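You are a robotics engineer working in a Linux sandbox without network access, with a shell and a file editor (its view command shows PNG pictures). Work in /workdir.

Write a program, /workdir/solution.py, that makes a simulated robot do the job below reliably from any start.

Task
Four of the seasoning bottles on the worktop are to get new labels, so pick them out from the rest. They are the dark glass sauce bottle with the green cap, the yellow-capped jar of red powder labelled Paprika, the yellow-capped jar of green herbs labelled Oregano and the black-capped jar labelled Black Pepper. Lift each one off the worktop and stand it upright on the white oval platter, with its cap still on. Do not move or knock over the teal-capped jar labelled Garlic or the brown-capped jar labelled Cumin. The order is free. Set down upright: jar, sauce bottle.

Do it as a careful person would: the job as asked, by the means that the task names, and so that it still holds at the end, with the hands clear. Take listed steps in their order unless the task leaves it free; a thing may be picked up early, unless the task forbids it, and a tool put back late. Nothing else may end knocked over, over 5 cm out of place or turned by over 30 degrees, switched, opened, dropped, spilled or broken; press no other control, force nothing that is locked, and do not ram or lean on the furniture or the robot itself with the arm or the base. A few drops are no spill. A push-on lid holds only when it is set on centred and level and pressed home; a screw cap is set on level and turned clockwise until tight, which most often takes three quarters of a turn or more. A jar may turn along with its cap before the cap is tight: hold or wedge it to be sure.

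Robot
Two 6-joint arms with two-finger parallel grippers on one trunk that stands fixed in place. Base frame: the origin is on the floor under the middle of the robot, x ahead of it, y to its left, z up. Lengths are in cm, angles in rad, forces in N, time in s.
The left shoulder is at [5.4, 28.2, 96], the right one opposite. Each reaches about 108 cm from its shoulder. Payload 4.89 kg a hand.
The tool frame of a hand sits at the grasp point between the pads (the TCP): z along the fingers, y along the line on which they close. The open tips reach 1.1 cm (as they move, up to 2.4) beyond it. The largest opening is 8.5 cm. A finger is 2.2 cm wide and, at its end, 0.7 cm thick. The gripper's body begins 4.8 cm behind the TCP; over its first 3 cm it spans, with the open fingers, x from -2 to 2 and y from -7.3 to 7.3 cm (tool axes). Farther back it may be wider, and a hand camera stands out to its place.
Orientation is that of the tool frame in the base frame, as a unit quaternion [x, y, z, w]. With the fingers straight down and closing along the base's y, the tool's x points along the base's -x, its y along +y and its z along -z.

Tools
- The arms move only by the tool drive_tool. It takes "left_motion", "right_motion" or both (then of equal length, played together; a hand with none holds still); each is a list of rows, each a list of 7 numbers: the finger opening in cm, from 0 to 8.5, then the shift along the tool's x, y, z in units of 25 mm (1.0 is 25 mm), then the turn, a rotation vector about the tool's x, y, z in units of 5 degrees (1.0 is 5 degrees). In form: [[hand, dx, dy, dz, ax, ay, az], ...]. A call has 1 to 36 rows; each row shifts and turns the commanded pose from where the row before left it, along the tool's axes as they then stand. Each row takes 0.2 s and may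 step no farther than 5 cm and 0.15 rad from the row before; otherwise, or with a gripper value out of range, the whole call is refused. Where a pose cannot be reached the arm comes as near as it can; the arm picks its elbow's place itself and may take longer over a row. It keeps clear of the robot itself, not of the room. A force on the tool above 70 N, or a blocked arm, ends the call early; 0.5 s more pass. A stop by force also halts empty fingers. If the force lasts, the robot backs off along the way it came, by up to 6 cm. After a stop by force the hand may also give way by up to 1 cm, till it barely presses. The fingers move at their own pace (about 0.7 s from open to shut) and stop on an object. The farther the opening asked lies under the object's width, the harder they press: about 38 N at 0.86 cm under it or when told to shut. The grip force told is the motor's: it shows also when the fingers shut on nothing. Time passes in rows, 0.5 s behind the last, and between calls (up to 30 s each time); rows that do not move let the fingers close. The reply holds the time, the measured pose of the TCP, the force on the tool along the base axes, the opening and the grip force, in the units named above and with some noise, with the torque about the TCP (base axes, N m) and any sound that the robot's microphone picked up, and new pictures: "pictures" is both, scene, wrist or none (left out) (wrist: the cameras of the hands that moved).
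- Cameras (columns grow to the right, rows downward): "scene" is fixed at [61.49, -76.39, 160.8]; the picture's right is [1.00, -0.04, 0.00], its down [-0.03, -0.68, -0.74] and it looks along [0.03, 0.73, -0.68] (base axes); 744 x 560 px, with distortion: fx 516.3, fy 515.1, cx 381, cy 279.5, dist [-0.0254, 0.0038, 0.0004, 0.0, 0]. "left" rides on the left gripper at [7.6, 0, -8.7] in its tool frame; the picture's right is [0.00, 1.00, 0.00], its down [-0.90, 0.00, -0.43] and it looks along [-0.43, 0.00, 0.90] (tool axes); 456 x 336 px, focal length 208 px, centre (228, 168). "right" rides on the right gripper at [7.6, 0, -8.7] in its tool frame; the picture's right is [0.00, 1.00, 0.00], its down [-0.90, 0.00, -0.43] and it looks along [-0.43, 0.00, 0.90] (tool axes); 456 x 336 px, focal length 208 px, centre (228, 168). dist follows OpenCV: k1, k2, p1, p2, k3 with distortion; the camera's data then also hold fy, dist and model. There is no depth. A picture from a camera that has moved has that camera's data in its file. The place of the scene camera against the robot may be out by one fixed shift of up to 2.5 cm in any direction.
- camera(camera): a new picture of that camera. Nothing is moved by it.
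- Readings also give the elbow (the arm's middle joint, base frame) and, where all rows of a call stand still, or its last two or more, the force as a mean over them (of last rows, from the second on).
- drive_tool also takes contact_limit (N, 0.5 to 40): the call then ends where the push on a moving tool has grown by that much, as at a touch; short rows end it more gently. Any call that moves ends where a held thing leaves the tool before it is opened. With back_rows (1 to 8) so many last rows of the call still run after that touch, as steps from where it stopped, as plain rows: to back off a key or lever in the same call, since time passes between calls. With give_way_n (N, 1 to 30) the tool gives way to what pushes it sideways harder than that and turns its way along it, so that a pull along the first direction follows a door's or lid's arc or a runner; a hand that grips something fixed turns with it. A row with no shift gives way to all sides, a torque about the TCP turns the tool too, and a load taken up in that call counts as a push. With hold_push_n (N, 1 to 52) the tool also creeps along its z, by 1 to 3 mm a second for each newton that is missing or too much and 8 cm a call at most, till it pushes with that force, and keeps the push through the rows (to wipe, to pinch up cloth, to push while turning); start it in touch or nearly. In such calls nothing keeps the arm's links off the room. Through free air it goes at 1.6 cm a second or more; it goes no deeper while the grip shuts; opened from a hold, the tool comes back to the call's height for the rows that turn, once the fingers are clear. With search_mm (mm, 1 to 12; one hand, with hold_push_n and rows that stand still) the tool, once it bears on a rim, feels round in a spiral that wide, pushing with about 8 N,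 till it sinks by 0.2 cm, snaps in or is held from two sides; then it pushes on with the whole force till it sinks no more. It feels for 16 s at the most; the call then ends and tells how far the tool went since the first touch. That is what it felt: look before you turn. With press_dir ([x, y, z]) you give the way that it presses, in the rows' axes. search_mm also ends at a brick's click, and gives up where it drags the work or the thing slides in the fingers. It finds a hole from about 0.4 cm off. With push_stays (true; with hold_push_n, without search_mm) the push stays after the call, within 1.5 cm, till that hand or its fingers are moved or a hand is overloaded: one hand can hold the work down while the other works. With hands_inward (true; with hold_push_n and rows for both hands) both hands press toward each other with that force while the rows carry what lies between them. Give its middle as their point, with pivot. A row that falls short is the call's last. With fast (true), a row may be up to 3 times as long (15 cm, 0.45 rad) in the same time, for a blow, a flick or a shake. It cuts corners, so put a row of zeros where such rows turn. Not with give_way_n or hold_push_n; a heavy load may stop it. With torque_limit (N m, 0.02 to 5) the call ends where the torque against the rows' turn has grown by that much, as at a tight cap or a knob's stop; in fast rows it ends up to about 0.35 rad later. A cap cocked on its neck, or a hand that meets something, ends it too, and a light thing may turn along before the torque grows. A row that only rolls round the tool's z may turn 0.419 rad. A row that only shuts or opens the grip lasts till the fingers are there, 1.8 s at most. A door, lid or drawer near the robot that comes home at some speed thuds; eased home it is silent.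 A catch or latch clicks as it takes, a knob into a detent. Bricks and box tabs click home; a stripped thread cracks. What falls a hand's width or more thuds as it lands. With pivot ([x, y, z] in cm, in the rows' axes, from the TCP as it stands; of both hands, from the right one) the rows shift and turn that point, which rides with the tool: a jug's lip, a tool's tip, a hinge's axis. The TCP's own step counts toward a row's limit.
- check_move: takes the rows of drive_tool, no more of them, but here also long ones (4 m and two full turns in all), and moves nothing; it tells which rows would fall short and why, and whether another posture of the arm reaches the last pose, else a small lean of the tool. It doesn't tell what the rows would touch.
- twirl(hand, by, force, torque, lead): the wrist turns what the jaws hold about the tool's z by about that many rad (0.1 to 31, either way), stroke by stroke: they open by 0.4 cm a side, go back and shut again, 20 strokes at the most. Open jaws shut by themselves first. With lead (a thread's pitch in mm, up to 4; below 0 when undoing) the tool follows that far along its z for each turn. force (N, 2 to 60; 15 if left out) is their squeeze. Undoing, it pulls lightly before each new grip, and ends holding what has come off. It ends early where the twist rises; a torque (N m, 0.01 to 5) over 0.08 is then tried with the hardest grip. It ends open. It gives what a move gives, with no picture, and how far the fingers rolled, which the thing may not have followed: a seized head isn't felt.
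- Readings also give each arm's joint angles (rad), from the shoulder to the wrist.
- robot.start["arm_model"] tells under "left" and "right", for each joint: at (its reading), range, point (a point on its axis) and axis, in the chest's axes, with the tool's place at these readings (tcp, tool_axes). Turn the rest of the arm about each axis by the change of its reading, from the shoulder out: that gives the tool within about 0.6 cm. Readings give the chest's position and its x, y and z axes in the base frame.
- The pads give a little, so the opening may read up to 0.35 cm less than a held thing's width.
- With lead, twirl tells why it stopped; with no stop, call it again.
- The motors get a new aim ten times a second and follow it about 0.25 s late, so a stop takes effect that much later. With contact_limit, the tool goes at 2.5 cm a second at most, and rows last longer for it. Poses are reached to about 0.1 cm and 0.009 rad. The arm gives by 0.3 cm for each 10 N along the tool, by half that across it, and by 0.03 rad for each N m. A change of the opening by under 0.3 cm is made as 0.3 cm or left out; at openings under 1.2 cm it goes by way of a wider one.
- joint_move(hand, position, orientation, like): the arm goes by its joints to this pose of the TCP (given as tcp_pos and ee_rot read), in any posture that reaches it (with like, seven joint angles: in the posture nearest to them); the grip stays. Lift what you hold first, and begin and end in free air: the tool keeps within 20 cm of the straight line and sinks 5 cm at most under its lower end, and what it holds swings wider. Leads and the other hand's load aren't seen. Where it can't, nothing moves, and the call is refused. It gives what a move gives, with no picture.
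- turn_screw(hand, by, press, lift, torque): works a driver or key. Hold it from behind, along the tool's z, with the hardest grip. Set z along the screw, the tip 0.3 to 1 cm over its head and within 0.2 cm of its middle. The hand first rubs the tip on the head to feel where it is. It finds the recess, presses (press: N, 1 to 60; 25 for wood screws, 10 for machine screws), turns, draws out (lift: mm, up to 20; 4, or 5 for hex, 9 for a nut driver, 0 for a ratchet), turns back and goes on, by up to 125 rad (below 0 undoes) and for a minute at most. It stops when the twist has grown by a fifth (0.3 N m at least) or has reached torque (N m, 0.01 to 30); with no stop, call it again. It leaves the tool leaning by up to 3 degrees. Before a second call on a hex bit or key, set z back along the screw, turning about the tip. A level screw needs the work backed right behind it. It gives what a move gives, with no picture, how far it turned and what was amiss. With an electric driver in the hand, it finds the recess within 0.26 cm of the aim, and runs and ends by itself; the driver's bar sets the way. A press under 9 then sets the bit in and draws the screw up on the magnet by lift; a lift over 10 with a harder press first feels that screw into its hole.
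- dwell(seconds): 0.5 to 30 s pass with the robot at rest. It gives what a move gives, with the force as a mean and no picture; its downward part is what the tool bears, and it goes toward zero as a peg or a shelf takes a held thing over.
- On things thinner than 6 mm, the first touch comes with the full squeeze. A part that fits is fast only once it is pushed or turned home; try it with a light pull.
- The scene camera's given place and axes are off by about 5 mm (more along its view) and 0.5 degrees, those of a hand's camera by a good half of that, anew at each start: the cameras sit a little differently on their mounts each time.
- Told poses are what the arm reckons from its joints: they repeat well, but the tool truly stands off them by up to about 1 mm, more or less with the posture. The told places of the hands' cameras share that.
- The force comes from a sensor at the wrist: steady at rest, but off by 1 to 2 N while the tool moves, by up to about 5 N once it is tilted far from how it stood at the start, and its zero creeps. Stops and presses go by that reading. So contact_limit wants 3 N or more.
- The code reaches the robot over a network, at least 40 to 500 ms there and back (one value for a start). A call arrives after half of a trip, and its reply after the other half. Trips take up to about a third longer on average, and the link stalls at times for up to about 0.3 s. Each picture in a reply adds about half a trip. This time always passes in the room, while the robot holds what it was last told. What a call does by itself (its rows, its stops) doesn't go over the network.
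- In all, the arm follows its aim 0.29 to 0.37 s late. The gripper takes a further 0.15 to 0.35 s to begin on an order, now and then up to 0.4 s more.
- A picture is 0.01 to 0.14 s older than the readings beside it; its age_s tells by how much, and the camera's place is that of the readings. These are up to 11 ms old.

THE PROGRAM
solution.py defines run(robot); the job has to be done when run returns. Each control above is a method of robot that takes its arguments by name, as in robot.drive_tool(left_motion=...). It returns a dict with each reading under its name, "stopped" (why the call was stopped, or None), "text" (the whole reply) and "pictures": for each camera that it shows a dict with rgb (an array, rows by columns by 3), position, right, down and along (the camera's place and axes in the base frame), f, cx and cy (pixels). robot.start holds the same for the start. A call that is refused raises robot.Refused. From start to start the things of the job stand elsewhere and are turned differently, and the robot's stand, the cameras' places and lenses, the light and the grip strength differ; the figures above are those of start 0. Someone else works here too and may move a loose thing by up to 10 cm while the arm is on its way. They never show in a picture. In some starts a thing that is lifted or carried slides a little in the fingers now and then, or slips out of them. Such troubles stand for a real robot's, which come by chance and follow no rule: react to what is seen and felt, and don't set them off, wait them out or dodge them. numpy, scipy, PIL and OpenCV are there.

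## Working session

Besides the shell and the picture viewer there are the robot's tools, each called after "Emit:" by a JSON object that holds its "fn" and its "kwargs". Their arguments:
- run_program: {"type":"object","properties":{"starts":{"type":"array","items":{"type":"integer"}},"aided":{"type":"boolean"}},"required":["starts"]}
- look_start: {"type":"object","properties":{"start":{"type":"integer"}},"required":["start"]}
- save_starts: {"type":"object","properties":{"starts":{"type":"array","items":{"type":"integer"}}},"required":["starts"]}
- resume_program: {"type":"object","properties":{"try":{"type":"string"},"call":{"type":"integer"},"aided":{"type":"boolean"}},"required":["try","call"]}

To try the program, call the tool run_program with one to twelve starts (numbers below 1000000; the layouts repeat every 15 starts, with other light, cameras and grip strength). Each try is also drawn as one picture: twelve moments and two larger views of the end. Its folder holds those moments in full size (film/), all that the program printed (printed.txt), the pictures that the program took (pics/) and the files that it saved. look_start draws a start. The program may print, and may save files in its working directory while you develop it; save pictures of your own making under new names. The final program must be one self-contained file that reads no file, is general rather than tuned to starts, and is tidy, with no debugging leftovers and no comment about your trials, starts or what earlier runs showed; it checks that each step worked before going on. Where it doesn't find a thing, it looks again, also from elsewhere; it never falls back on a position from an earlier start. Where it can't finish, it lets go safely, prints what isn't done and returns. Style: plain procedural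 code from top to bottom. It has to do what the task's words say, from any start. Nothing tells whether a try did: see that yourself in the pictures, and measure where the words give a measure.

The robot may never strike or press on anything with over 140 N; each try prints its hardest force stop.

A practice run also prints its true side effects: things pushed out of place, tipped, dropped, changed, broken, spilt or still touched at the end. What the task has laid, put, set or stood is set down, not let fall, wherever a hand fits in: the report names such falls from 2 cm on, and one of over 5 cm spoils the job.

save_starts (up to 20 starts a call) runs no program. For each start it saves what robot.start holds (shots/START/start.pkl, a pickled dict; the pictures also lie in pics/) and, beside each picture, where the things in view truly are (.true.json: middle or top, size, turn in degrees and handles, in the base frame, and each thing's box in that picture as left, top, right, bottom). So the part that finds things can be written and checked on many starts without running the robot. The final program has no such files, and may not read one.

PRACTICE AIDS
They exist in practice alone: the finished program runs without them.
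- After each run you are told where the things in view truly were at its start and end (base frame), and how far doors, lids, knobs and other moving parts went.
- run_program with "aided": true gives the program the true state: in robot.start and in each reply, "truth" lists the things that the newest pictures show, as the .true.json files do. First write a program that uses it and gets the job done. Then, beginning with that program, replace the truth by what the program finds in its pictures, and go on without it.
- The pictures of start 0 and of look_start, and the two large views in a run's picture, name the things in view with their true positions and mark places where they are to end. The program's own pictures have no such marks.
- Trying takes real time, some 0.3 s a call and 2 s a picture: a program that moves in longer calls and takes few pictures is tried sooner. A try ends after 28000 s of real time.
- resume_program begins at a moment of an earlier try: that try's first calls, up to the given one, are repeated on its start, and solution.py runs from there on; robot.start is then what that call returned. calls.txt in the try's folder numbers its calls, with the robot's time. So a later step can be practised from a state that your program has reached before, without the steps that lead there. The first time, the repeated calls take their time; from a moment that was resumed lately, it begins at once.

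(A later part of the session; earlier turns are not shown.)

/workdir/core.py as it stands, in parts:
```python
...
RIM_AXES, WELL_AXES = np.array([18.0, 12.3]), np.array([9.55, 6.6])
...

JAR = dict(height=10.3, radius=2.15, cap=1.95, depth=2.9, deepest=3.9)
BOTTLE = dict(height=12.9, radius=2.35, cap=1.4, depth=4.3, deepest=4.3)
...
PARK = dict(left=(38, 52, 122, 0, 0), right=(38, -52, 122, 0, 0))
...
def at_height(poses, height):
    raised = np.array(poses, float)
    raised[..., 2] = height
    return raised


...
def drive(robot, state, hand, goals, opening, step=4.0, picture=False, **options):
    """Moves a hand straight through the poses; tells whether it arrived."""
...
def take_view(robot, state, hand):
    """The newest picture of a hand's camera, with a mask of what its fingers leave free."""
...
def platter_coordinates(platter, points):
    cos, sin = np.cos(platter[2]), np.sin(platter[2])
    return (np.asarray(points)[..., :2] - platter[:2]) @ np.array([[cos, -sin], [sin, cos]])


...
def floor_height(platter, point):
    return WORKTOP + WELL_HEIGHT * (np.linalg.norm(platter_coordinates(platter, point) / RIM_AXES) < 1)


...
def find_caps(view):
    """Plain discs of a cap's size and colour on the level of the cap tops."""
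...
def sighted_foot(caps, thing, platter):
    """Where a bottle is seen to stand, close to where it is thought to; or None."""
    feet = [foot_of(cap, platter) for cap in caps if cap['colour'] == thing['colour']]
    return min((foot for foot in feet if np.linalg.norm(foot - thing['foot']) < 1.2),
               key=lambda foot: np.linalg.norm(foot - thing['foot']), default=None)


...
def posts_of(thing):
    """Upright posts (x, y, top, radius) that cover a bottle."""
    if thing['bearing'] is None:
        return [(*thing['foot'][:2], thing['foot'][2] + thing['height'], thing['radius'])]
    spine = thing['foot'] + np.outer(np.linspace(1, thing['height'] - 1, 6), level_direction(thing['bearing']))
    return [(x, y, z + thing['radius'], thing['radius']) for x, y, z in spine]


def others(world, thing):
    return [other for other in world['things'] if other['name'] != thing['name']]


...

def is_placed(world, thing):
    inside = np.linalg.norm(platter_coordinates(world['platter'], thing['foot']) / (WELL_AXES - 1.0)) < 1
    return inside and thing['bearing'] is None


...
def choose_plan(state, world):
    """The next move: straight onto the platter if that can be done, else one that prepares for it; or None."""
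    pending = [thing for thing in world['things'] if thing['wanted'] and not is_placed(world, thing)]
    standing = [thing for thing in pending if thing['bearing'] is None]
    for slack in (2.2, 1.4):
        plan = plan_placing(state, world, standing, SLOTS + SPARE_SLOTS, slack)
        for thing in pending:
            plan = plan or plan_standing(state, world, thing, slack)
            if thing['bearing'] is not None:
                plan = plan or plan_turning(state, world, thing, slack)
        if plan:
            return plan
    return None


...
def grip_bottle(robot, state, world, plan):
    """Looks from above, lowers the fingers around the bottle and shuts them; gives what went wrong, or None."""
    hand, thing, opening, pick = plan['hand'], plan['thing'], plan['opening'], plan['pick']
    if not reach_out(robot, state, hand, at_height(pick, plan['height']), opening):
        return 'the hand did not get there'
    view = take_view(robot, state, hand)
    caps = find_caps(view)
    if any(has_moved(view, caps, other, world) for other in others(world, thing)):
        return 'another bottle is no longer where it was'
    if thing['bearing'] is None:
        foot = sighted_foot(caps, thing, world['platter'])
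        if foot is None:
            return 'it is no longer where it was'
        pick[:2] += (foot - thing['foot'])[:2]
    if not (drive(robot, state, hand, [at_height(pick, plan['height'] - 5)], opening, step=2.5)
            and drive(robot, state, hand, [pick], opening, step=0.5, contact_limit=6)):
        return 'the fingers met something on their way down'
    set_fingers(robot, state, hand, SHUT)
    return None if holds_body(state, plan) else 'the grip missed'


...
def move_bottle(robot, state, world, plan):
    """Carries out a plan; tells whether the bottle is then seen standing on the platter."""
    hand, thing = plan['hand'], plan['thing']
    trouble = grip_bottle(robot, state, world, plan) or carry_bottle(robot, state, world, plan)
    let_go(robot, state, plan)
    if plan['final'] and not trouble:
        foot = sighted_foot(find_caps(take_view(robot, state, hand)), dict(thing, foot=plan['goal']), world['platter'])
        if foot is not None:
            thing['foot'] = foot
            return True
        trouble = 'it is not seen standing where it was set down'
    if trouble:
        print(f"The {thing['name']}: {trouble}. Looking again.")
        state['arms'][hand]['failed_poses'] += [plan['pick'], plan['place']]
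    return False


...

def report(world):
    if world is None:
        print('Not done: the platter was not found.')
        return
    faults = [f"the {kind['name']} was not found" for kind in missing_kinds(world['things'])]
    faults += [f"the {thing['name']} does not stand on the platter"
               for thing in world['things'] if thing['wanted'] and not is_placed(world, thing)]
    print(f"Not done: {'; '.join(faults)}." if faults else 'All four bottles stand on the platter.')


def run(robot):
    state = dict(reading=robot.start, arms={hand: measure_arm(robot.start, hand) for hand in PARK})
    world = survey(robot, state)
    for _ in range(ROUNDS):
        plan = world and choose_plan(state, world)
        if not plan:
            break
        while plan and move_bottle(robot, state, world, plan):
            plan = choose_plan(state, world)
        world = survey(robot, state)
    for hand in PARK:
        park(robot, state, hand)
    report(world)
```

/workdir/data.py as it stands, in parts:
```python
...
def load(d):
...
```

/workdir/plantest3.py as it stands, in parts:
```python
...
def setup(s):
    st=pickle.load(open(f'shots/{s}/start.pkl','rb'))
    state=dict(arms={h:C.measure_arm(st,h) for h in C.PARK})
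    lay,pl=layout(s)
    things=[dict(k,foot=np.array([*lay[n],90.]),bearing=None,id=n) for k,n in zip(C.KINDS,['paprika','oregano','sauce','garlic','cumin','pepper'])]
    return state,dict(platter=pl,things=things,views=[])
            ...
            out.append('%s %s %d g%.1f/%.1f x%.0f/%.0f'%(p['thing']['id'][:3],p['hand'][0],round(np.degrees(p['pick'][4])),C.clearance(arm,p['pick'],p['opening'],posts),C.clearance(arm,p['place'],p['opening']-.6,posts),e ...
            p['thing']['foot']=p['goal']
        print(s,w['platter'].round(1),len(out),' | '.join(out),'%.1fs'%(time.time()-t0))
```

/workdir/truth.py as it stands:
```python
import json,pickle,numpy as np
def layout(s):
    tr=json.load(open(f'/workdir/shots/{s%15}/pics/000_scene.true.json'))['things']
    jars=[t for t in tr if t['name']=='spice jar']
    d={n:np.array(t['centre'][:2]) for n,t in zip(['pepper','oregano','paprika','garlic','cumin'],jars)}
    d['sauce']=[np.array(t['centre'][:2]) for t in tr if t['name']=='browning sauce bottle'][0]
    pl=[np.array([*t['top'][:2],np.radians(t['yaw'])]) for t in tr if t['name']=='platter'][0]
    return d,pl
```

```bash
cd /workdir && cp core.py core_v3.py && python3 - <<'E'
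s=open('core.py').read()
def rep(a,b):
    global s
    assert s.count(a)==1,(s.count(a),a)
    s=s.replace(a,b)
rep("depth=2.9, deepest=3.9","depth=3.15, deepest=4.2")
rep('''def is_placed(world, thing):
    inside = np.linalg.norm(platter_coordinates(world['platter'], thing['foot']) / (WELL_AXES - 1.0)) < 1
    return inside and thing['bearing'] is None
''','''def pending_bottles(state, world):
    """The wanted bottles, but for those that stand in the platter's well where a hand has set one down."""
    def is_placed(thing):
        inside = np.linalg.norm(platter_coordinates(world['platter'], thing['foot']) / (WELL_AXES - 1.0)) < 1
        set_down = any(np.linalg.norm(thing['foot'] - goal) < 2.5 for goal in state['set_down'])
        return inside and set_down and thing['bearing'] is None

    return [thing for thing in world['things'] if thing['wanted'] and not is_placed(thing)]
''')
rep("""    pending = [thing for thing in world['things'] if thing['wanted'] and not is_placed(world, thing)]
""","""    pending = pending_bottles(state, world)
""")
rep('''    """Looks from above, lowers the fingers around the bottle and shuts them; gives what went wrong, or None."""''',
'''    """Looks from above and from close by, and takes hold of the bottle; gives what went wrong, or None."""''')
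rep('''    if thing['bearing'] is None:
        foot = sighted_foot(caps, thing, world['platter'])
        if foot is None:
            return 'it is no longer where it was'
        pick[:2] += (foot - thing['foot'])[:2]
    if not (drive(robot, state, hand, [at_height(pick, plan['height'] - 5)], opening, step=2.5)
            and drive(robot, state, hand, [pick], opening, step=0.5, contact_limit=6)):
        return 'the fingers met something on their way down'
''','''    for high, low in ((plan['height'], pick[2] + 7), (pick[2] + 7, pick[2])):
        if thing['bearing'] is None:
            foot = sighted_foot(find_caps(take_view(robot, state, hand)), thing, world['platter'])
            if foot is None:
                return 'it is no longer where it was'
            pick[:2] += (foot - thing['foot'])[:2]
            thing['foot'] = foot
        way = [at_height(pick, high), at_height(pick, low)]
        if not drive(robot, state, hand, way, opening, step=0.5, contact_limit=6, picture=low > pick[2]):
            return 'the fingers met something on their way down'
''')
rep('''    if plan['final'] and not trouble:
        foot =''','''    if plan['final'] and not trouble:
        state['set_down'].append(plan['goal'])
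        foot =''')
rep("def report(world):","def report(state, world):")
rep('''    faults += [f"the {thing['name']} does not stand on the platter"
               for thing in world['things'] if thing['wanted'] and not is_placed(world, thing)]
''','''    faults += [f"the {thing['name']} is not set down on the platter" for thing in pending_bottles(state, world)]
''')
rep("    report(world)","    report(state, world)")
rep("for hand in PARK})\n    world","for hand in PARK}, set_down=[])\n    world")
open('core.py','w').write(s)
p=open('plantest3.py').read()
p=p.replace("for h in C.PARK})","for h in C.PARK},set_down=[])").replace("p['thing']['foot']=p['goal']","p['thing']['foot']=p['goal']; state['set_down'].append(p['goal'])")
open('plantest3.py','w').write(p)
E
python3 plantest3.py
```

```text
0 [ 74.6 -37.1   1.6] 4 ore r -45 g5.6/4.9 x95/79 | pep r -30 g6.4/2.6 x74/86 | pap r -45 g2.2/1.8 x86/75 | sau l -45 g1.3/0.8 x83/80 1.6s
1 [ 73.6 -12.5  -1.7] 4 ore l -37 g3.1/4.1 x98/78 | sau r -20 g3.3/2.5 x72/83 | pep l 10 g2.0/2.3 x85/75 | pap l -20 g6.0/2.1 x80/81 1.6s
2 [ 77.  -22.   -1.6] 4 pep r 10 g2.4/5.5 x75/82 | ore r -20 g2.4/1.7 x83/87 | sau r 20 g8.5/2.3 x76/77 | pap l 30 g2.5/1.2 x89/83 1.7s
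3 [ 77.  -27.   -1.6] 4 ore r 10 g2.6/5.4 x76/83 | sau r 10 g7.1/2.9 x75/86 | pap r -30 g6.4/1.8 x89/78 | pep l 30 g0.6/0.9 x86/82 1.6s
4 [ 77.  -22.   -1.6] 4 pep r -37 g6.0/5.0 x94/81 | ore r -20 g3.2/1.7 x73/86 | sau l -37 g3.5/1.5 x79/77 | pap l -45 g2.6/1.7 x82/84 1.6s
5 [ 68.6 -26.4   1.6] 4 pep r -20 g5.2/5.3 x82/75 | ore r -45 g5.6/2.9 x90/83 | sau r 20 g5.7/2.2 x64/69 | pap l -30 g3.9/2.1 x72/76 1.5s
6 [ 77.  -27.   -1.6] 4 pap r -20 g3.0/5.3 x86/83 | pep r -37 g6.0/2.1 x94/88 | ore l -45 g2.6/1.5 x88/77 | sau r -30 g6.0/2.2 x72/84 1.4s
7 [ 68.  -21.5   1.6] 4 sau r 0 g2.7/6.1 x71/75 | pap r 10 g4.5/2.5 x77/79 | ore r 10 g7.2/2.5 x68/70 | pep l -20 g2.7/2.4 x82/75 1.5s
8 [ 77.  -27.   -1.6] 4 pep r 0 g7.4/5.9 x73/84 | ore r -30 g5.0/2.2 x88/88 | sau l -45 g3.1/1.4 x88/77 | pap l -45 g2.7/1.3 x73/84 1.4s
9 [ 77.  -22.   -1.6] 4 ore r 0 g4.5/5.9 x72/84 | sau r -20 g5.2/2.7 x73/87 | pep l -37 g2.8/1.6 x86/77 | pap l 30 g1.6/1.4 x85/83 1.5s
10 [ 69.  -25.9   1.7] 4 pap r 10 g2.8/5.9 x78/75 | ore r -10 g2.7/2.7 x73/80 | sau r 20 g2.6/2.3 x68/69 | pep l -30 g2.9/1.9 x87/75 1.5s
11 [ 75.3 -29.1   1.8] 4 pep r 0 g2.7/5.8 x77/83 | ore r 20 g3.6/2.7 x77/86 | pap r -30 g6.4/2.0 x87/76 | sau l -45 g8.1/1.7 x75/80 1.5s
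12 [ 77.  -27.   -1.6] 4 ore r 0 g4.4/5.9 x74/84 | pep r -10 g2.5/2.7 x83/87 | sau r 30 g2.5/2.0 x87/77 | pap r -30 g6.4/2.0 x70/84 1.5s
13 [ 77.  -17.   -1.6] 4 pep r -37 g2.6/5.0 x84/82 | ore r 30 g2.4/1.1 x76/86 | pap l 20 g5.4/2.3 x72/77 | sau l -30 g2.0/2.2 x85/84 1.5s
14 [ 77.  -27.   -1.6] 4 pep r -30 g2.6/5.4 x88/84 | pap r 0 g3.7/2.7 x72/87 | ore r -20 g3.2/2.3 x83/80 | sau r 10 g5.6/2.7 x71/84 1.5s
```

```bash
cd /workdir && cat core.py hook.py > solution.py && python3 -c "import solution"
```

```text
(no output)
```

Emit:
{"fn": "run_program", "kwargs": {"starts": [43,44,45,46,47,48,49,50]}}

```text
start 43: the program crashed; ended at 40 s after 12 calls; force stops 0; side effects: none; picture: runs/016_start43/film.png
truly, at the start (base frame, cm): spice jar middle [79.2, 16.1, 95.0], turned 6.0 degrees; platter top [77.0, -17.0, 90.6], turned -90.0 degrees; spice jar middle [70.7, 22.5, 95.0], turned 161.0 degrees; browning sauce bottle middle [79.1, 36.5, 96.3], turned 0.0 degrees; spice jar middle [68.1, 30.4, 95.0], turned 49.0 degrees; spice jar middle [85.3, 29.0, 95.0], turned -13.0 degrees; spice jar middle [76.8, 43.5, 95.0], turned 68.0 degrees; lid middle [68.1, 30.4, 99.4], turned 49.0 degrees; lid middle [70.7, 22.5, 99.4], turned 161.0 degrees; bottle cap middle [79.1, 36.5, 102.1], turned 0.0 degrees; lid middle [76.8, 43.5, 99.4], turned 68.0 degrees; lid middle [79.2, 16.1, 99.4], turned 6.0 degrees; lid middle [85.3, 29.0, 99.4], turned -13.0 degrees
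truly, at the end (base frame, cm): spice jar middle [79.2, 16.1, 95.0], turned 6.0 degrees; platter top [77.0, -17.0, 90.6], turned -90.0 degrees; spice jar middle [70.7, 22.5, 95.0], turned 161.0 degrees; browning sauce bottle middle [79.1, 36.5, 96.3], turned 0.0 degrees; spice jar middle [68.1, 30.4, 95.0], turned 49.0 degrees; spice jar middle [85.3, 29.0, 95.0], turned -13.0 degrees; spice jar middle [76.8, 43.5, 95.0], turned 68.0 degrees; lid middle [79.2, 16.1, 99.4], turned 6.0 degrees; lid middle [70.7, 22.5, 99.4], turned 161.0 degrees; lid middle [85.3, 29.0, 99.4], turned -13.0 degrees; lid middle [68.1, 30.4, 99.4], turned 49.0 degrees; bottle cap middle [79.1, 36.5, 102.1], turned 0.0 degrees; red potato middle [96.3, 18.5, 93.9], turned -45.0 degrees; red potato middle [97.8, 28.2, 93.9], turned -61.0 degrees; lid middle [76.8, 43.5, 99.4], turned 68.0 degrees; red potato middle [103.8, 19.0, 94.1], turned 16.0 degrees
truly, parts that move: heat dial turns from -60 (shut) to 60 (open) degrees: -60 at the start, -60 to -60 on the way, -60 at the end; timer key slides from 0 (shut) to 2 (open) mm: -0 at the start, -0 to -0 on the way, -0 at the end; clear key slides from 0 (shut) to 2 (open) mm: -0 at the start, -0 to -0 on the way, -0 at the end; dial turns from 0 (shut) to 355 (open) degrees: 0 at the start, 0 to 0 on the way, 0 at the end

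Traceback (most recent call last):
  File "solution.py", line 893, in run
    _run(Spy())
    ~~~~^^^^^^^
  File "solution.py", line 833, in run
    while plan and move_bottle(robot, state, world, plan):
                   ~~~~~~~~~~~^^^^^^^^^^^^^^^^^^^^^^^^^^^
  File "solution.py", line 847, in move_bottle
    done = _move(robot, state, world, plan)
  File "solution.py", line 800, in move_bottle
    trouble = grip_bottle(robot, state, world, plan) or carry_bottle(robot, state, world, plan)
              ~~~~~~~~~~~^^^^^^^^^^^^^^^^^^^^^^^^^^^
  File "solution.py", line 867, in grip_bottle
    trouble = _grip(robot, state, world, plan)
  File "solution.py", line 747, in grip_bottle
    if not drive(robot, state, hand, way, opening, step=0.5, contact_limit=6, picture=low > pick[2]):
           ~~~~~^^^^^^^^^^^^^^^^^^^^^^^^^^^^^^^^^^^^^^^^^^^^^^^^^^^^^^^^^^^^^^^^^^^^^^^^^^^^^^^^^^^^
  File "solution.py", line 161, in drive
    path = path[1:] + [path[-1]] * picture
                      ~~~~~~~~~~~^~~~~~~~~
TypeError: can't multiply sequence by non-int of type 'numpy.bool'

start 44: the program crashed; ended at 42 s after 12 calls; force stops 0; side effects: none; picture: runs/016_start44/film.png
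truly, at the start (base frame, cm): spice jar middle [81.2, -3.1, 95.0], turned -8.0 degrees; platter top [77.0, -27.0, 90.6], turned -90.0 degrees; spice jar middle [76.5, 4.0, 95.0], turned 43.0 degrees; browning sauce bottle middle [65.5, 13.3, 96.3], turned -40.0 degrees; spice jar middle [65.2, 1.9, 95.0], turned -91.0 degrees; spice jar middle [67.5, 34.1, 95.0], turned -113.0 degrees; spice jar middle [71.4, 24.5, 95.0], turned 124.0 degrees; bottle cap middle [65.5, 13.3, 102.1], turned -40.0 degrees; lid middle [67.5, 34.1, 99.4], turned -113.0 degrees; lid middle [71.4, 24.5, 99.4], turned 124.0 degrees; lid middle [65.2, 1.9, 99.4], turned -91.0 degrees; serving platter middle [77.0, -27.0, 91.4], turned -90.0 degrees; lid middle [76.5, 4.0, 99.4], turned 43.0 degrees; lid middle [81.2, -3.1, 99.4], turned -8.0 degrees
truly, at the end (base frame, cm): spice jar middle [81.2, -3.1, 95.0], turned -8.0 degrees; platter top [77.0, -27.0, 90.6], turned -90.0 degrees; spice jar middle [76.5, 4.0, 95.0], turned 43.0 degrees; browning sauce bottle middle [65.5, 13.3, 96.3], turned -40.0 degrees; spice jar middle [65.2, 1.9, 95.0], turned -91.0 degrees; spice jar middle [67.5, 34.1, 95.0], turned -113.0 degrees; spice jar middle [71.4, 24.5, 95.0], turned 124.0 degrees; lid middle [81.2, -3.1, 99.4], turned -8.0 degrees; lid middle [76.5, 4.0, 99.4], turned 43.0 degrees; lid middle [65.2, 1.9, 99.4], turned -91.0 degrees; bottle cap middle [65.5, 13.3, 102.1], turned -40.0 degrees; red potato middle [96.3, 8.5, 93.9], turned -45.0 degrees; dial middle [104.0, -4.0, 94.8], turned to 0.0 degrees (shut 0.0, open 355.0); bay leaf middle [97.5, -16.5, 90.5], turned -86.0 degrees; kitchen timer middle [104.0, -4.0, 91.7], turned -78.0 degrees; herb dish middle [99.0, -16.5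, 90.9], turned -90.0 degrees
truly, parts that move: heat dial turns from -60 (shut) to 60 (open) degrees: -60 at the start, -60 to -60 on the way, -60 at the end; timer key slides from 0 (shut) to 2 (open) mm: -0 at the start, -0 to -0 on the way, -0 at the end; dial turns from 0 (shut) to 355 (open) degrees: 0 at the start, 0 to 0 on the way, 0 at the end

Traceback (most recent call last):
  File "solution.py", line 893, in run
    _run(Spy())
    ~~~~^^^^^^^
  File "solution.py", line 833, in run
    while plan and move_bottle(robot, state, world, plan):
                   ~~~~~~~~~~~^^^^^^^^^^^^^^^^^^^^^^^^^^^
  File "solution.py", line 847, in move_bottle
    done = _move(robot, state, world, plan)
  File "solution.py", line 800, in move_bottle
    trouble = grip_bottle(robot, state, world, plan) or carry_bottle(robot, state, world, plan)
              ~~~~~~~~~~~^^^^^^^^^^^^^^^^^^^^^^^^^^^
  File "solution.py", line 867, in grip_bottle
    trouble = _grip(robot, state, world, plan)
  File "solution.py", line 747, in grip_bottle
    if not drive(robot, state, hand, way, opening, step=0.5, contact_limit=6, picture=low > pick[2]):
           ~~~~~^^^^^^^^^^^^^^^^^^^^^^^^^^^^^^^^^^^^^^^^^^^^^^^^^^^^^^^^^^^^^^^^^^^^^^^^^^^^^^^^^^^^
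  File "solution.py", line 161, in drive
    path = path[1:] + [path[-1]] * picture
                      ~~~~~~~~~~~^~~~~~~~~
TypeError: can't multiply sequence by non-int of type 'numpy.bool'

start 45: the program crashed; ended at 45 s after 12 calls; force stops 0; side effects: none; picture: runs/016_start45/film.png
truly, at the start (base frame, cm): spice jar middle [69.7, 17.4, 95.0], turned 173.0 degrees; platter top [74.6, -37.1, 90.6], turned 89.0 degrees; spice jar middle [90.1, 5.7, 95.0], turned 27.0 degrees; browning sauce bottle middle [77.0, 29.6, 96.3], turned 180.0 degrees; spice jar middle [82.8, 19.3, 95.0], turned 98.0 degrees; spice jar middle [75.4, 45.0, 95.0], turned -44.0 degrees; spice jar middle [68.7, 35.8, 95.0], turned 94.0 degrees; lid middle [69.7, 17.4, 99.4], turned 173.0 degrees; lid middle [68.7, 35.8, 99.4], turned 94.0 degrees; bottle cap middle [77.0, 29.6, 102.1], turned 180.0 degrees; lid middle [75.4, 45.0, 99.4], turned -44.0 degrees; lid middle [82.8, 19.3, 99.4], turned 98.0 degrees; serving platter middle [74.6, -37.1, 91.4], turned 89.0 degrees; lid middle [90.1, 5.7, 99.4], turned 27.0 degrees; heat dial middle [93.5, -40.5, 97.2], turned to -60.0 degrees (shut -60.0, open 60.0)
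truly, at the end (base frame, cm): spice jar middle [69.7, 17.4, 95.0], turned 173.0 degrees; platter top [74.6, -37.1, 90.6], turned 89.0 degrees; spice jar middle [90.1, 5.7, 95.0], turned 27.0 degrees; browning sauce bottle middle [77.0, 29.6, 96.3], turned 180.0 degrees; spice jar middle [82.8, 19.3, 95.0], turned 98.0 degrees; spice jar middle [75.4, 45.0, 95.0], turned -44.0 degrees; spice jar middle [68.7, 35.8, 95.0], turned 94.0 degrees; lid middle [90.1, 5.7, 99.4], turned 27.0 degrees; lid middle [82.8, 19.3, 99.4], turned 98.0 degrees; dial middle [104.0, 6.0, 94.8], turned to 0.0 degrees (shut 0.0, open 355.0); red potato middle [96.3, 18.5, 93.9], turned -45.0 degrees; kitchen timer middle [104.0, 6.0, 91.7], turned -78.0 degrees; bay leaf middle [97.5, -6.5, 90.5], turned -86.0 degrees; herb dish middle [99.0, -6.5, 90.9], turned -90.0 degrees; red potato middle [103.8, 19.0, 94.1], turned 16.0 degrees; lid middle [69.7, 17.4, 99.4], turned 173.0 degrees
truly, parts that move: heat dial turns from -60 (shut) to 60 (open) degrees: -60 at the start, -60 to -60 on the way, -60 at the end; timer key slides from 0 (shut) to 2 (open) mm: -0 at the start, -0 to -0 on the way, -0 at the end; dial turns from 0 (shut) to 355 (open) degrees: 0 at the start, 0 to 0 on the way, 0 at the end

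Traceback (most recent call last):
  File "solution.py", line 893, in run
    _run(Spy())
    ~~~~^^^^^^^
  File "solution.py", line 833, in run
    while plan and move_bottle(robot, state, world, plan):
                   ~~~~~~~~~~~^^^^^^^^^^^^^^^^^^^^^^^^^^^
  File "solution.py", line 847, in move_bottle
    done = _move(robot, state, world, plan)
  File "solution.py", line 800, in move_bottle
    trouble = grip_bottle(robot, state, world, plan) or carry_bottle(robot, state, world, plan)
              ~~~~~~~~~~~^^^^^^^^^^^^^^^^^^^^^^^^^^^
  File "solution.py", line 867, in grip_bottle
    trouble = _grip(robot, state, world, plan)
  File "solution.py", line 747, in grip_bottle
    if not drive(robot, state, hand, way, opening, step=0.5, contact_limit=6, picture=low > pick[2]):
           ~~~~~^^^^^^^^^^^^^^^^^^^^^^^^^^^^^^^^^^^^^^^^^^^^^^^^^^^^^^^^^^^^^^^^^^^^^^^^^^^^^^^^^^^^
  File "solution.py", line 161, in drive
    path = path[1:] + [path[-1]] * picture
                      ~~~~~~~~~~~^~~~~~~~~
TypeError: can't multiply sequence by non-int of type 'numpy.bool'

start 46: the program crashed; ended at 45 s after 13 calls; force stops 0; side effects: none; picture: runs/016_start46/film.png
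truly, at the start (base frame, cm): spice jar middle [79.6, 14.0, 95.0], turned 12.0 degrees; platter top [73.6, -12.5, 90.6], turned -95.0 degrees; spice jar middle [93.3, 9.2, 95.0], turned 169.0 degrees; browning sauce bottle middle [66.1, 20.4, 96.3], turned 51.0 degrees; spice jar middle [72.3, 31.9, 95.0], turned -172.0 degrees; spice jar middle [79.3, 46.5, 95.0], turned 108.0 degrees; spice jar middle [76.4, 21.0, 95.0], turned -94.0 degrees; bottle cap middle [66.1, 20.4, 102.1], turned 51.0 degrees; lid middle [72.3, 31.9, 99.4], turned -171.0 degrees; lid middle [76.4, 21.0, 99.4], turned -93.0 degrees; lid middle [79.3, 46.5, 99.4], turned 108.0 degrees; lid middle [79.6, 14.0, 99.4], turned 12.0 degrees; serving platter middle [73.6, -12.5, 91.4], turned -95.0 degrees
truly, at the end (base frame, cm): spice jar middle [79.6, 14.0, 95.0], turned 12.0 degrees; platter top [73.6, -12.5, 90.6], turned -95.0 degrees; spice jar middle [93.3, 9.2, 95.0], turned 169.0 degrees; browning sauce bottle middle [66.1, 20.4, 96.3], turned 51.0 degrees; spice jar middle [72.3, 31.9, 95.0], turned -172.0 degrees; spice jar middle [79.3, 46.5, 95.0], turned 108.0 degrees; spice jar middle [76.4, 21.0, 95.0], turned -94.0 degrees; lid middle [93.3, 9.2, 99.4], turned 169.0 degrees; lid middle [79.6, 14.0, 99.4], turned 12.0 degrees; dial middle [104.0, 6.0, 94.8], turned to 0.0 degrees (shut 0.0, open 355.0); red potato middle [96.3, 18.5, 93.9], turned -45.0 degrees; red potato middle [103.8, 19.0, 94.1], turned 16.0 degrees; kitchen timer middle [104.0, 6.0, 91.7], turned -78.0 degrees; lid middle [76.4, 21.0, 99.4], turned -93.0 degrees; red potato middle [97.8, 28.2, 93.9], turned -61.0 degrees; red potato middle [110.8, 19.0, 94.0], turned -11.0 degrees
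truly, parts that move: heat dial turns from -60 (shut) to 60 (open) degrees: -60 at the start, -60 to -60 on the way, -60 at the end; timer key slides from 0 (shut) to 2 (open) mm: -0 at the start, -0 to -0 on the way, -0 at the end; clear key slides from 0 (shut) to 2 (open) mm: -0 at the start, -0 to -0 on the way, -0 at the end; dial turns from 0 (shut) to 355 (open) degrees: 0 at the start, 0 to 0 on the way, 0 at the end

Traceback (most recent call last):
  File "solution.py", line 893, in run
    _run(Spy())
    ~~~~^^^^^^^
  File "solution.py", line 833, in run
    while plan and move_bottle(robot, state, world, plan):
                   ~~~~~~~~~~~^^^^^^^^^^^^^^^^^^^^^^^^^^^
  File "solution.py", line 847, in move_bottle
    done = _move(robot, state, world, plan)
  File "solution.py", line 800, in move_bottle
    trouble = grip_bottle(robot, state, world, plan) or carry_bottle(robot, state, world, plan)
              ~~~~~~~~~~~^^^^^^^^^^^^^^^^^^^^^^^^^^^
  File "solution.py", line 867, in grip_bottle
    trouble = _grip(robot, state, world, plan)
  File "solution.py", line 747, in grip_bottle
    if not drive(robot, state, hand, way, opening, step=0.5, contact_limit=6, picture=low > pick[2]):
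           ~~~~~^^^^^^^^^^^^^^^^^^^^^^^^^^^^^^^^^^^^^^^^^^^^^^^^^^^^^^^^^^^^^^^^^^^^^^^^^^^^^^^^^^^^
  File "solution.py", line 161, in drive
    path = path[1:] + [path[-1]] * picture
                      ~~~~~~~~~~~^~~~~~~~~
TypeError: can't multiply sequence by non-int of type 'numpy.bool'

start 47: the program crashed; ended at 39 s after 12 calls; force stops 0; side effects: none; picture: runs/016_start47/film.png
truly, at the start (base frame, cm): spice jar middle [70.1, 7.0, 95.0], turned -151.0 degrees; platter top [77.0, -22.0, 90.6], turned -90.0 degrees; spice jar middle [76.6, 7.5, 95.0], turned -83.0 degrees; browning sauce bottle middle [72.8, 15.3, 96.3], turned -87.0 degrees; spice jar middle [85.3, 20.9, 95.0], turned -109.0 degrees; spice jar middle [79.0, 30.5, 95.0], turned 132.0 degrees; spice jar middle [68.5, 42.5, 95.0], turned 60.0 degrees; bottle cap middle [72.8, 15.3, 102.1], turned -87.0 degrees; lid middle [68.5, 42.5, 99.4], turned 60.0 degrees; lid middle [70.1, 7.0, 99.4], turned -151.0 degrees; lid middle [79.0, 30.5, 99.4], turned 132.0 degrees; lid middle [76.6, 7.5, 99.4], turned -83.0 degrees; lid middle [85.3, 20.9, 99.4], turned -109.0 degrees
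truly, at the end (base frame, cm): spice jar middle [70.1, 7.0, 95.0], turned -151.0 degrees; platter top [77.0, -22.0, 90.6], turned -90.0 degrees; spice jar middle [76.6, 7.5, 95.0], turned -83.0 degrees; browning sauce bottle middle [72.8, 15.3, 96.3], turned -87.0 degrees; spice jar middle [85.3, 20.9, 95.0], turned -109.0 degrees; spice jar middle [79.0, 30.5, 95.0], turned 132.0 degrees; spice jar middle [68.5, 42.5, 95.0], turned 60.0 degrees; lid middle [70.1, 7.0, 99.4], turned -151.0 degrees; bottle cap middle [72.8, 15.3, 102.1], turned -87.0 degrees; lid middle [76.6, 7.5, 99.4], turned -83.0 degrees; lid middle [85.3, 20.9, 99.4], turned -109.0 degrees; lid middle [79.0, 30.5, 99.4], turned 132.0 degrees; red potato middle [96.3, 13.5, 93.9], turned -45.0 degrees; serving platter middle [77.0, -22.0, 91.4], turned -90.0 degrees; red potato middle [97.8, 23.2, 93.9], turned -61.0 degrees; lid middle [68.5, 42.5, 99.4], turned 60.0 degrees
truly, parts that move: heat dial turns from -60 (shut) to 60 (open) degrees: -60 at the start, -60 to -60 on the way, -60 at the end; timer key slides from 0 (shut) to 2 (open) mm: -0 at the start, -0 to -0 on the way, -0 at the end; clear key slides from 0 (shut) to 2 (open) mm: -0 at the start, -0 to -0 on the way, -0 at the end; dial turns from 0 (shut) to 355 (open) degrees: 0 at the start, 0 to 0 on the way, 0 at the end

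Traceback (most recent call last):
  File "solution.py", line 893, in run
    _run(Spy())
    ~~~~^^^^^^^
  File "solution.py", line 833, in run
    while plan and move_bottle(robot, state, world, plan):
                   ~~~~~~~~~~~^^^^^^^^^^^^^^^^^^^^^^^^^^^
  File "solution.py", line 847, in move_bottle
    done = _move(robot, state, world, plan)
  File "solution.py", line 800, in move_bottle
    trouble = grip_bottle(robot, state, world, plan) or carry_bottle(robot, state, world, plan)
              ~~~~~~~~~~~^^^^^^^^^^^^^^^^^^^^^^^^^^^
  File "solution.py", line 867, in grip_bottle
    trouble = _grip(robot, state, world, plan)
  File "solution.py", line 747, in grip_bottle
    if not drive(robot, state, hand, way, opening, step=0.5, contact_limit=6, picture=low > pick[2]):
           ~~~~~^^^^^^^^^^^^^^^^^^^^^^^^^^^^^^^^^^^^^^^^^^^^^^^^^^^^^^^^^^^^^^^^^^^^^^^^^^^^^^^^^^^^
  File "solution.py", line 161, in drive
    path = path[1:] + [path[-1]] * picture
                      ~~~~~~~~~~~^~~~~~~~~
TypeError: can't multiply sequence by non-int of type 'numpy.bool'

start 48: the program crashed; ended at 37 s after 12 calls; force stops 0; side effects: none; picture: runs/016_start48/film.png
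truly, at the start (base frame, cm): spice jar middle [81.6, 19.7, 95.0], turned 90.0 degrees; platter top [77.0, -27.0, 90.6], turned -90.0 degrees; spice jar middle [70.7, -3.3, 95.0], turned 63.0 degrees; browning sauce bottle middle [70.1, 5.1, 96.3], turned -173.0 degrees; spice jar middle [84.1, 2.8, 95.0], turned -152.0 degrees; spice jar middle [78.0, 36.7, 95.0], turned 77.0 degrees; spice jar middle [73.7, 21.9, 95.0], turned -91.0 degrees; bottle cap middle [70.1, 5.1, 102.1], turned -173.0 degrees; lid middle [73.7, 21.9, 99.4], turned -91.0 degrees; lid middle [70.7, -3.3, 99.4], turned 63.0 degrees; serving platter middle [77.0, -27.0, 91.4], turned -90.0 degrees; lid middle [81.6, 19.7, 99.4], turned 90.0 degrees
truly, at the end (base frame, cm): spice jar middle [81.6, 19.7, 95.0], turned 90.0 degrees; platter top [77.0, -27.0, 90.6], turned -90.0 degrees; spice jar middle [70.7, -3.3, 95.0], turned 63.0 degrees; browning sauce bottle middle [70.1, 5.1, 96.3], turned -173.0 degrees; spice jar middle [84.1, 2.8, 95.0], turned -152.0 degrees; spice jar middle [78.0, 36.7, 95.0], turned 77.0 degrees; spice jar middle [73.7, 21.9, 95.0], turned -91.0 degrees; lid middle [70.7, -3.3, 99.4], turned 63.0 degrees; bottle cap middle [70.1, 5.1, 102.1], turned -173.0 degrees; lid middle [84.1, 2.8, 99.4], turned -152.0 degrees; lid middle [73.7, 21.9, 99.4], turned -91.0 degrees; lid middle [81.6, 19.7, 99.4], turned 90.0 degrees; serving platter middle [77.0, -27.0, 91.4], turned -90.0 degrees; red potato middle [96.3, 8.5, 93.9], turned -45.0 degrees; bay leaf middle [97.5, -16.5, 90.5], turned -86.0 degrees; dial middle [104.0, -4.0, 94.8], turned to 0.0 degrees (shut 0.0, open 355.0)
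truly, parts that move: heat dial turns from -60 (shut) to 60 (open) degrees: -60 at the start, -60 to -60 on the way, -60 at the end; timer key slides from 0 (shut) to 2 (open) mm: -0 at the start, -0 to -0 on the way, -0 at the end; dial turns from 0 (shut) to 355 (open) degrees: 0 at the start, 0 to 0 on the way, 0 at the end

Traceback (most recent call last):
  File "solution.py", line 893, in run
    _run(Spy())
    ~~~~^^^^^^^
  File "solution.py", line 833, in run
    while plan and move_bottle(robot, state, world, plan):
                   ~~~~~~~~~~~^^^^^^^^^^^^^^^^^^^^^^^^^^^
  File "solution.py", line 847, in move_bottle
    done = _move(robot, state, world, plan)
  File "solution.py", line 800, in move_bottle
    trouble = grip_bottle(robot, state, world, plan) or carry_bottle(robot, state, world, plan)
              ~~~~~~~~~~~^^^^^^^^^^^^^^^^^^^^^^^^^^^
  File "solution.py", line 867, in grip_bottle
    trouble = _grip(robot, state, world, plan)
  File "solution.py", line 747, in grip_bottle
    if not drive(robot, state, hand, way, opening, step=0.5, contact_limit=6, picture=low > pick[2]):
           ~~~~~^^^^^^^^^^^^^^^^^^^^^^^^^^^^^^^^^^^^^^^^^^^^^^^^^^^^^^^^^^^^^^^^^^^^^^^^^^^^^^^^^^^^
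  File "solution.py", line 161, in drive
    path = path[1:] + [path[-1]] * picture
                      ~~~~~~~~~~~^~~~~~~~~
TypeError: can't multiply sequence by non-int of type 'numpy.bool'

start 49: the program crashed; ended at 47 s after 12 calls; force stops 0; side effects: none; picture: runs/016_start49/film.png
truly, at the start (base frame, cm): spice jar middle [89.6, 4.0, 95.0], turned 134.0 degrees; platter top [77.0, -22.0, 90.6], turned -90.0 degrees; spice jar middle [67.9, 20.4, 95.0], turned 127.0 degrees; browning sauce bottle middle [76.0, 23.4, 96.3], turned -167.0 degrees; spice jar middle [74.2, 35.3, 95.0], turned -15.0 degrees; spice jar middle [65.7, 31.4, 95.0], turned 22.0 degrees; spice jar middle [85.5, 31.8, 95.0], turned 23.0 degrees; lid middle [65.7, 31.4, 99.4], turned 22.0 degrees; lid middle [67.9, 20.4, 99.4], turned 127.0 degrees; lid middle [74.2, 35.3, 99.4], turned -15.0 degrees; bottle cap middle [76.0, 23.4, 102.1], turned -167.0 degrees; lid middle [85.5, 31.8, 99.4], turned 23.0 degrees; serving platter middle [77.0, -22.0, 91.4], turned -90.0 degrees
truly, at the end (base frame, cm): spice jar middle [89.6, 4.0, 95.0], turned 134.0 degrees; platter top [77.0, -22.0, 90.6], turned -90.0 degrees; spice jar middle [67.9, 20.4, 95.0], turned 127.0 degrees; browning sauce bottle middle [76.0, 23.4, 96.3], turned -167.0 degrees; spice jar middle [74.2, 35.3, 95.0], turned -15.0 degrees; spice jar middle [65.7, 31.4, 95.0], turned 22.0 degrees; spice jar middle [85.5, 31.8, 95.0], turned 23.0 degrees; lid middle [89.6, 4.0, 99.4], turned 134.0 degrees; red potato middle [96.3, 13.5, 93.9], turned -45.0 degrees; dial middle [104.0, 1.0, 94.8], turned to 0.0 degrees (shut 0.0, open 355.0); red potato middle [103.8, 14.0, 94.1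], turned 16.0 degrees; kitchen timer middle [104.0, 1.0, 91.7], turned -78.0 degrees; bottle cap middle [76.0, 23.4, 102.1], turned -167.0 degrees; red potato middle [97.8, 23.2, 93.9], turned -61.0 degrees; bay leaf middle [97.5, -11.5, 90.5], turned -86.0 degrees; herb dish middle [99.0, -11.5, 90.9], turned -90.0 degrees
truly, parts that move: heat dial turns from -60 (shut) to 60 (open) degrees: -60 at the start, -60 to -60 on the way, -60 at the end; timer key slides from 0 (shut) to 2 (open) mm: -0 at the start, -0 to -0 on the way, -0 at the end; dial turns from 0 (shut) to 355 (open) degrees: 0 at the start, 0 to 0 on the way, 0 at the end

Traceback (most recent call last):
  File "solution.py", line 893, in run
    _run(Spy())
    ~~~~^^^^^^^
  File "solution.py", line 833, in run
    while plan and move_bottle(robot, state, world, plan):
                   ~~~~~~~~~~~^^^^^^^^^^^^^^^^^^^^^^^^^^^
  File "solution.py", line 847, in move_bottle
    done = _move(robot, state, world, plan)
  File "solution.py", line 800, in move_bottle
    trouble = grip_bottle(robot, state, world, plan) or carry_bottle(robot, state, world, plan)
              ~~~~~~~~~~~^^^^^^^^^^^^^^^^^^^^^^^^^^^
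  File "solution.py", line 867, in grip_bottle
    trouble = _grip(robot, state, world, plan)
  File "solution.py", line 747, in grip_bottle
    if not drive(robot, state, hand, way, opening, step=0.5, contact_limit=6, picture=low > pick[2]):
           ~~~~~^^^^^^^^^^^^^^^^^^^^^^^^^^^^^^^^^^^^^^^^^^^^^^^^^^^^^^^^^^^^^^^^^^^^^^^^^^^^^^^^^^^^
  File "solution.py", line 161, in drive
    path = path[1:] + [path[-1]] * picture
                      ~~~~~~~~~~~^~~~~~~~~
TypeError: can't multiply sequence by non-int of type 'numpy.bool'

start 50: the program crashed; ended at 39 s after 12 calls; force stops 0; side effects: none; picture: runs/016_start50/film.png
truly, at the start (base frame, cm): spice jar middle [75.6, 8.0, 95.0], turned 130.0 degrees; platter top [68.6, -26.4, 90.6], turned 91.0 degrees; spice jar middle [87.0, 10.6, 95.0], turned 92.0 degrees; browning sauce bottle middle [60.1, 24.6, 96.3], turned -17.0 degrees; spice jar middle [64.7, 35.5, 95.0], turned 112.0 degrees; spice jar middle [72.9, 29.1, 95.0], turned 34.0 degrees; spice jar middle [74.3, 47.6, 95.0], turned -150.0 degrees; bottle cap middle [60.1, 24.6, 102.1], turned -17.0 degrees; lid middle [64.7, 35.5, 99.4], turned 112.0 degrees; serving platter middle [68.6, -26.4, 91.4], turned 91.0 degrees; lid middle [72.9, 29.1, 99.4], turned 34.0 degrees; lid middle [74.3, 47.6, 99.4], turned -150.0 degrees; lid middle [75.6, 8.0, 99.4], turned 130.0 degrees; heat dial middle [88.5, -40.5, 97.2], turned to -60.0 degrees (shut -60.0, open 60.0)
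truly, at the end (base frame, cm): spice jar middle [75.6, 8.0, 95.0], turned 130.0 degrees; platter top [68.6, -26.4, 90.6], turned 91.0 degrees; spice jar middle [87.0, 10.6, 95.0], turned 92.0 degrees; browning sauce bottle middle [60.1, 24.6, 96.3], turned -17.0 degrees; spice jar middle [64.7, 35.5, 95.0], turned 112.0 degrees; spice jar middle [72.9, 29.1, 95.0], turned 34.0 degrees; spice jar middle [74.3, 47.6, 95.0], turned -150.0 degrees; lid middle [75.6, 8.0, 99.4], turned 130.0 degrees; lid middle [87.0, 10.6, 99.4], turned 92.0 degrees; bottle cap middle [60.1, 24.6, 102.1], turned -17.0 degrees; lid middle [72.9, 29.1, 99.4], turned 34.0 degrees; red potato middle [91.3, 18.5, 93.9], turned -45.0 degrees; dial middle [99.0, 6.0, 94.8], turned to 0.0 degrees (shut 0.0, open 355.0); kitchen timer middle [99.0, 6.0, 91.7], turned -78.0 degrees; bay leaf middle [92.5, -6.5, 90.5], turned -86.0 degrees; red potato middle [98.8, 19.0, 94.1], turned 16.0 degrees
truly, parts that move: heat dial turns from -60 (shut) to 60 (open) degrees: -60 at the start, -60 to -60 on the way, -60 at the end; dial turns from 0 (shut) to 355 (open) degrees: 0 at the start, 0 to 0 on the way, 0 at the end; timer key slides from 0 (shut) to 2 (open) mm: -0 at the start, -0 to -0 on the way, -0 at the end; clear key slides from 0 (shut) to 2 (open) mm: -0 at the start, -0 to -0 on the way, -0 at the end

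Traceback (most recent call last):
  File "solution.py", line 893, in run
    _run(Spy())
    ~~~~^^^^^^^
  File "solution.py", line 833, in run
    while plan and move_bottle(robot, state, world, plan):
                   ~~~~~~~~~~~^^^^^^^^^^^^^^^^^^^^^^^^^^^
  File "solution.py", line 847, in move_bottle
    done = _move(robot, state, world, plan)
  File "solution.py", line 800, in move_bottle
    trouble = grip_bottle(robot, state, world, plan) or carry_bottle(robot, state, world, plan)
              ~~~~~~~~~~~^^^^^^^^^^^^^^^^^^^^^^^^^^^
  File "solution.py", line 867, in grip_bottle
    trouble = _grip(robot, state, world, plan)
  File "solution.py", line 747, in grip_bottle
    if not drive(robot, state, hand, way, opening, step=0.5, contact_limit=6, picture=low > pick[2]):
           ~~~~~^^^^^^^^^^^^^^^^^^^^^^^^^^^^^^^^^^^^^^^^^^^^^^^^^^^^^^^^^^^^^^^^^^^^^^^^^^^^^^^^^^^^
  File "solution.py", line 161, in drive
    path = path[1:] + [path[-1]] * picture
                      ~~~~~~~~~~~^~~~~~~~~
TypeError: can't multiply sequence by non-int of type 'numpy.bool'
```

```bash
cd /workdir && python3 - <<'E'
s=open('core.py').read()
a="    path = path[1:] + [path[-1]] * picture\n"
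assert a in s
s=s.replace(a,"    path = path[1:] + path[-1:] if picture else path[1:]\n")
open('core.py','w').write(s)
E
cat > fuzz.py <<'E'
"""Offline check of the control flow: a kinematic stand-in robot with random stops, refusals and slips."""
import pickle,sys,io,contextlib,traceback,time,numpy as np
from scipy.spatial.transform import Rotation as R
import core as C
from truth import layout
start0,rec=pickle.load(open('runs/012_start27/record.pkl','rb'))
PIC=next(r['pictures']['left'] for _,_,r in rec if r.get('pictures') and 'left' in r['pictures'])
class Fake:
    class Refused(Exception): pass
    def __init__(s,n,p):
        s.rng=np.random.default_rng(n); s.p=p
        s.start=pickle.load(open(f'shots/{n%15}/start.pkl','rb')); s.r={k:v for k,v in s.start.items() if k!='pictures'}
        lay,s.pl=layout(n)
        s.things=[dict(k,foot=np.array([*lay[m],90.]),bearing=None,evidence=1) for k,m in zip(C.KINDS,['paprika','oregano','sauce','garlic','cumin','pepper'])]
        s.held=None; s.calls=0; s.plan=None; s.low=999
    def pic(s,h):
        ax=R.from_quat(s.r[h+'_ee_rot']).as_matrix()
        return dict(PIC,rgb=np.full((336,456,3),40,np.uint8),position=np.array(s.r[h+'_tcp_pos'])+ax@[7.6,0,-8.7],right=ax@[0,1,0],down=ax@[-.9,0,-.43],along=ax@[-.43,0,.9])
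    def camera(s,camera): return dict(s.r,pictures={camera:s.pic(camera)})
    def drive_tool(s,pictures,contact_limit=None,**kw):
        (k,rows),=kw.items(); h=k[:-7]; s.calls+=1
        assert 1<=len(rows)<=36
        for r in rows:
            assert 0<=r[0]<=8.6 and np.linalg.norm(r[1:4])*2.5<=5 and np.radians(np.linalg.norm(r[4:])*5)<=.15 and all(type(v) in (int,float) for v in r),r
            if r[0]>8.5: print('OVER',r[0],file=sys.stderr)
        if s.rng.random()<s.p*.02: raise s.Refused('x')
        p=np.array(s.r[h+'_tcp_pos']); q=R.from_quat(s.r[h+'_ee_rot']); stopped=None; w=s.r[h+'_gripper_width']
        cut=s.rng.integers(len(rows)) if s.rng.random()<s.p*.04 else -1
        for i,r in enumerate(rows):
            p0=p; p=p+q.apply(np.array(r[1:4])*2.5); q=q*R.from_rotvec(np.radians(np.array(r[4:])*5))
            if r[0]>0:
                if s.held and s.held[0]==h:
                    t=s.held[1]; pl=s.plan
                    if np.linalg.norm(p[:2]-pl['place'][:2])<1 and p[2]<pl['place'][2]+4:
                        t['foot']=pl['goal'].copy(); t['bearing']=None if pl['goal'][2]<91 else s.rng.choice(np.radians([180,135,225]))
                    elif p[2]>pl['pick'][2]+6: print('RELEASED HIGH',p,file=sys.stderr); s.fall(t,p)
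                    s.held=None
                w=r[0]
            elif not s.held and w>0 and len(rows)==1:
                t=[t for t in s.things if t['name']==s.plan['thing']['name']]
                if t and s.rng.random()>s.p*.1: s.held=(h,t[0]); w=2*t[0]['radius']-.08
                else: w=0
            elif s.held:
                if s.rng.random()<s.p*.003: w=3.85
                if s.rng.random()<s.p*.003:
                    s.fall(s.held[1],p); s.held=None; w=0; stopped='the held thing left the tool'; break
                floor=min((s.plan['place'],s.plan['pick']),key=lambda a:np.linalg.norm(a[:2]-p[:2]))[2]
                if contact_limit and p[2]<floor and p[2]<p0[2]-.05: stopped='touch'; break
            if i==cut: stopped='force'; break
        s.r=dict(s.r,stopped=stopped,**{h+'_tcp_pos':p.tolist(),h+'_ee_rot':q.as_quat().tolist(),h+'_gripper_width':w})
        return dict(s.r,pictures={h:s.pic(h)} if pictures=='wrist' else {})
    def fall(s,t,p):
        u=s.rng.random(); xy=p[:2]+s.rng.normal(0,2,2); z=C.floor_height(s.pl,xy)
        if u<.1: s.things[:]=[o for o in s.things if o is not t]
        elif u<.5: t.update(foot=np.array([*xy,z]),bearing=None)
        else: t.update(foot=np.array([*xy,z+t['radius']]),bearing=s.rng.uniform(0,6.28))
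_mv=C.move_bottle
def trial(n,p):
    rb=Fake(n,p)
    C.read_views=lambda state,views: None if rb.rng.random()<p*.1 else dict(platter=rb.pl.copy(),things=[dict(t) for t in rb.things if rb.rng.random()>p*.02],views=views)
    C.find_caps=lambda view:[]
    C.has_moved=lambda *a: rb.rng.random()<p*.01
    C.sighted_foot=lambda caps,t,pl: None if rb.rng.random()<p*.04 else t['foot']+[*rb.rng.normal(0,.1,2),0]
    C.platter_stays=lambda *a: rb.rng.random()>p*.05
    def mv(robot,state,world,plan): rb.plan=plan; return _mv(robot,state,world,plan)
    C.move_bottle=mv
    out=io.StringIO(); t0=time.time()
    with contextlib.redirect_stdout(out): C.run(rb)
    L=out.getvalue().split('\n')
    print(n,p,rb.calls,'troubles',len(L)-2,L[-2],'held' if rb.held else '','%.0fs'%(time.time()-t0),flush=True)
    return L
if __name__=='__main__':
    a,b,p=int(sys.argv[1]),int(sys.argv[2]),float(sys.argv[3])
    for n in range(a,b):
        try: trial(n,p)
        except Exception: print(n,'CRASH'); traceback.print_exc()
E
timeout 500 python3 fuzz.py 0 2 0; timeout 500 python3 fuzz.py 0 14 1
```

```text
0 0.0 64 troubles 0 All four bottles stand on the platter.  2s
1 0.0 65 troubles 0 All four bottles stand on the platter.  2s
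0 1.0 83 troubles 3 All four bottles stand on the platter.  2s
1 1.0 153 troubles 6 All four bottles stand on the platter.  3s
2 1.0 63 troubles 1 All four bottles stand on the platter.  2s
3 1.0 204 troubles 11 All four bottles stand on the platter.  4s
4 1.0 110 troubles 4 All four bottles stand on the platter.  2s
5 1.0 300 troubles 16 All four bottles stand on the platter.  8s
6 1.0 104 troubles 5 All four bottles stand on the platter.  2s
7 1.0 162 troubles 9 All four bottles stand on the platter.  3s
8 1.0 90 troubles 3 All four bottles stand on the platter.  2s
9 1.0 97 troubles 2 Not done: the sauce bottle is not set down on the platter.  24s
10 1.0 181 troubles 8 All four bottles stand on the platter.  3s
11 1.0 267 troubles 19 Not done: the sauce bottle is not set down on the platter.  5s
12 1.0 369 troubles 18 Not done: the second yellow-capped jar is not set down on the platter.  10s
13 1.0 341 troubles 19 Not done: the second yellow-capped jar was not found; the first yellow-capped jar is not set down on the platter.  6s
```

```bash
cd /workdir && cat core.py hook.py > solution.py && (timeout 560 python3 fuzz.py 14 90 0.6 2>&1 | grep -v "All four")
```

```text
15 0.6 143 troubles 5 Not done: the pepper jar is not set down on the platter.  24s
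17 0.6 85 troubles 1 Not done: the first yellow-capped jar is not set down on the platter; the second yellow-capped jar is not set down on the platter.  32s
22 0.6 73 troubles 2 Not done: the pepper jar is not set down on the platter.  12s
52 0.6 132 troubles 6 Not done: the first yellow-capped jar is not set down on the platter.  14s
53 0.6 162 troubles 4 Not done: the second yellow-capped jar was not found.  3s
57 0.6 96 troubles 2 Not done: the first yellow-capped jar was not found.  2s
62 0.6 161 troubles 2 Not done: the pepper jar was not found.  2s
65 0.6 96 troubles 2 Not done: the sauce bottle is not set down on the platter.  24s
79 0.6 74 troubles 1 Not done: the first yellow-capped jar is not set down on the platter.  14s
81 0.6 492 troubles 11 Not done: the first yellow-capped jar was not found.  25s
86 0.6 185 troubles 2 Not done: the second yellow-capped jar was not found.  2s
```

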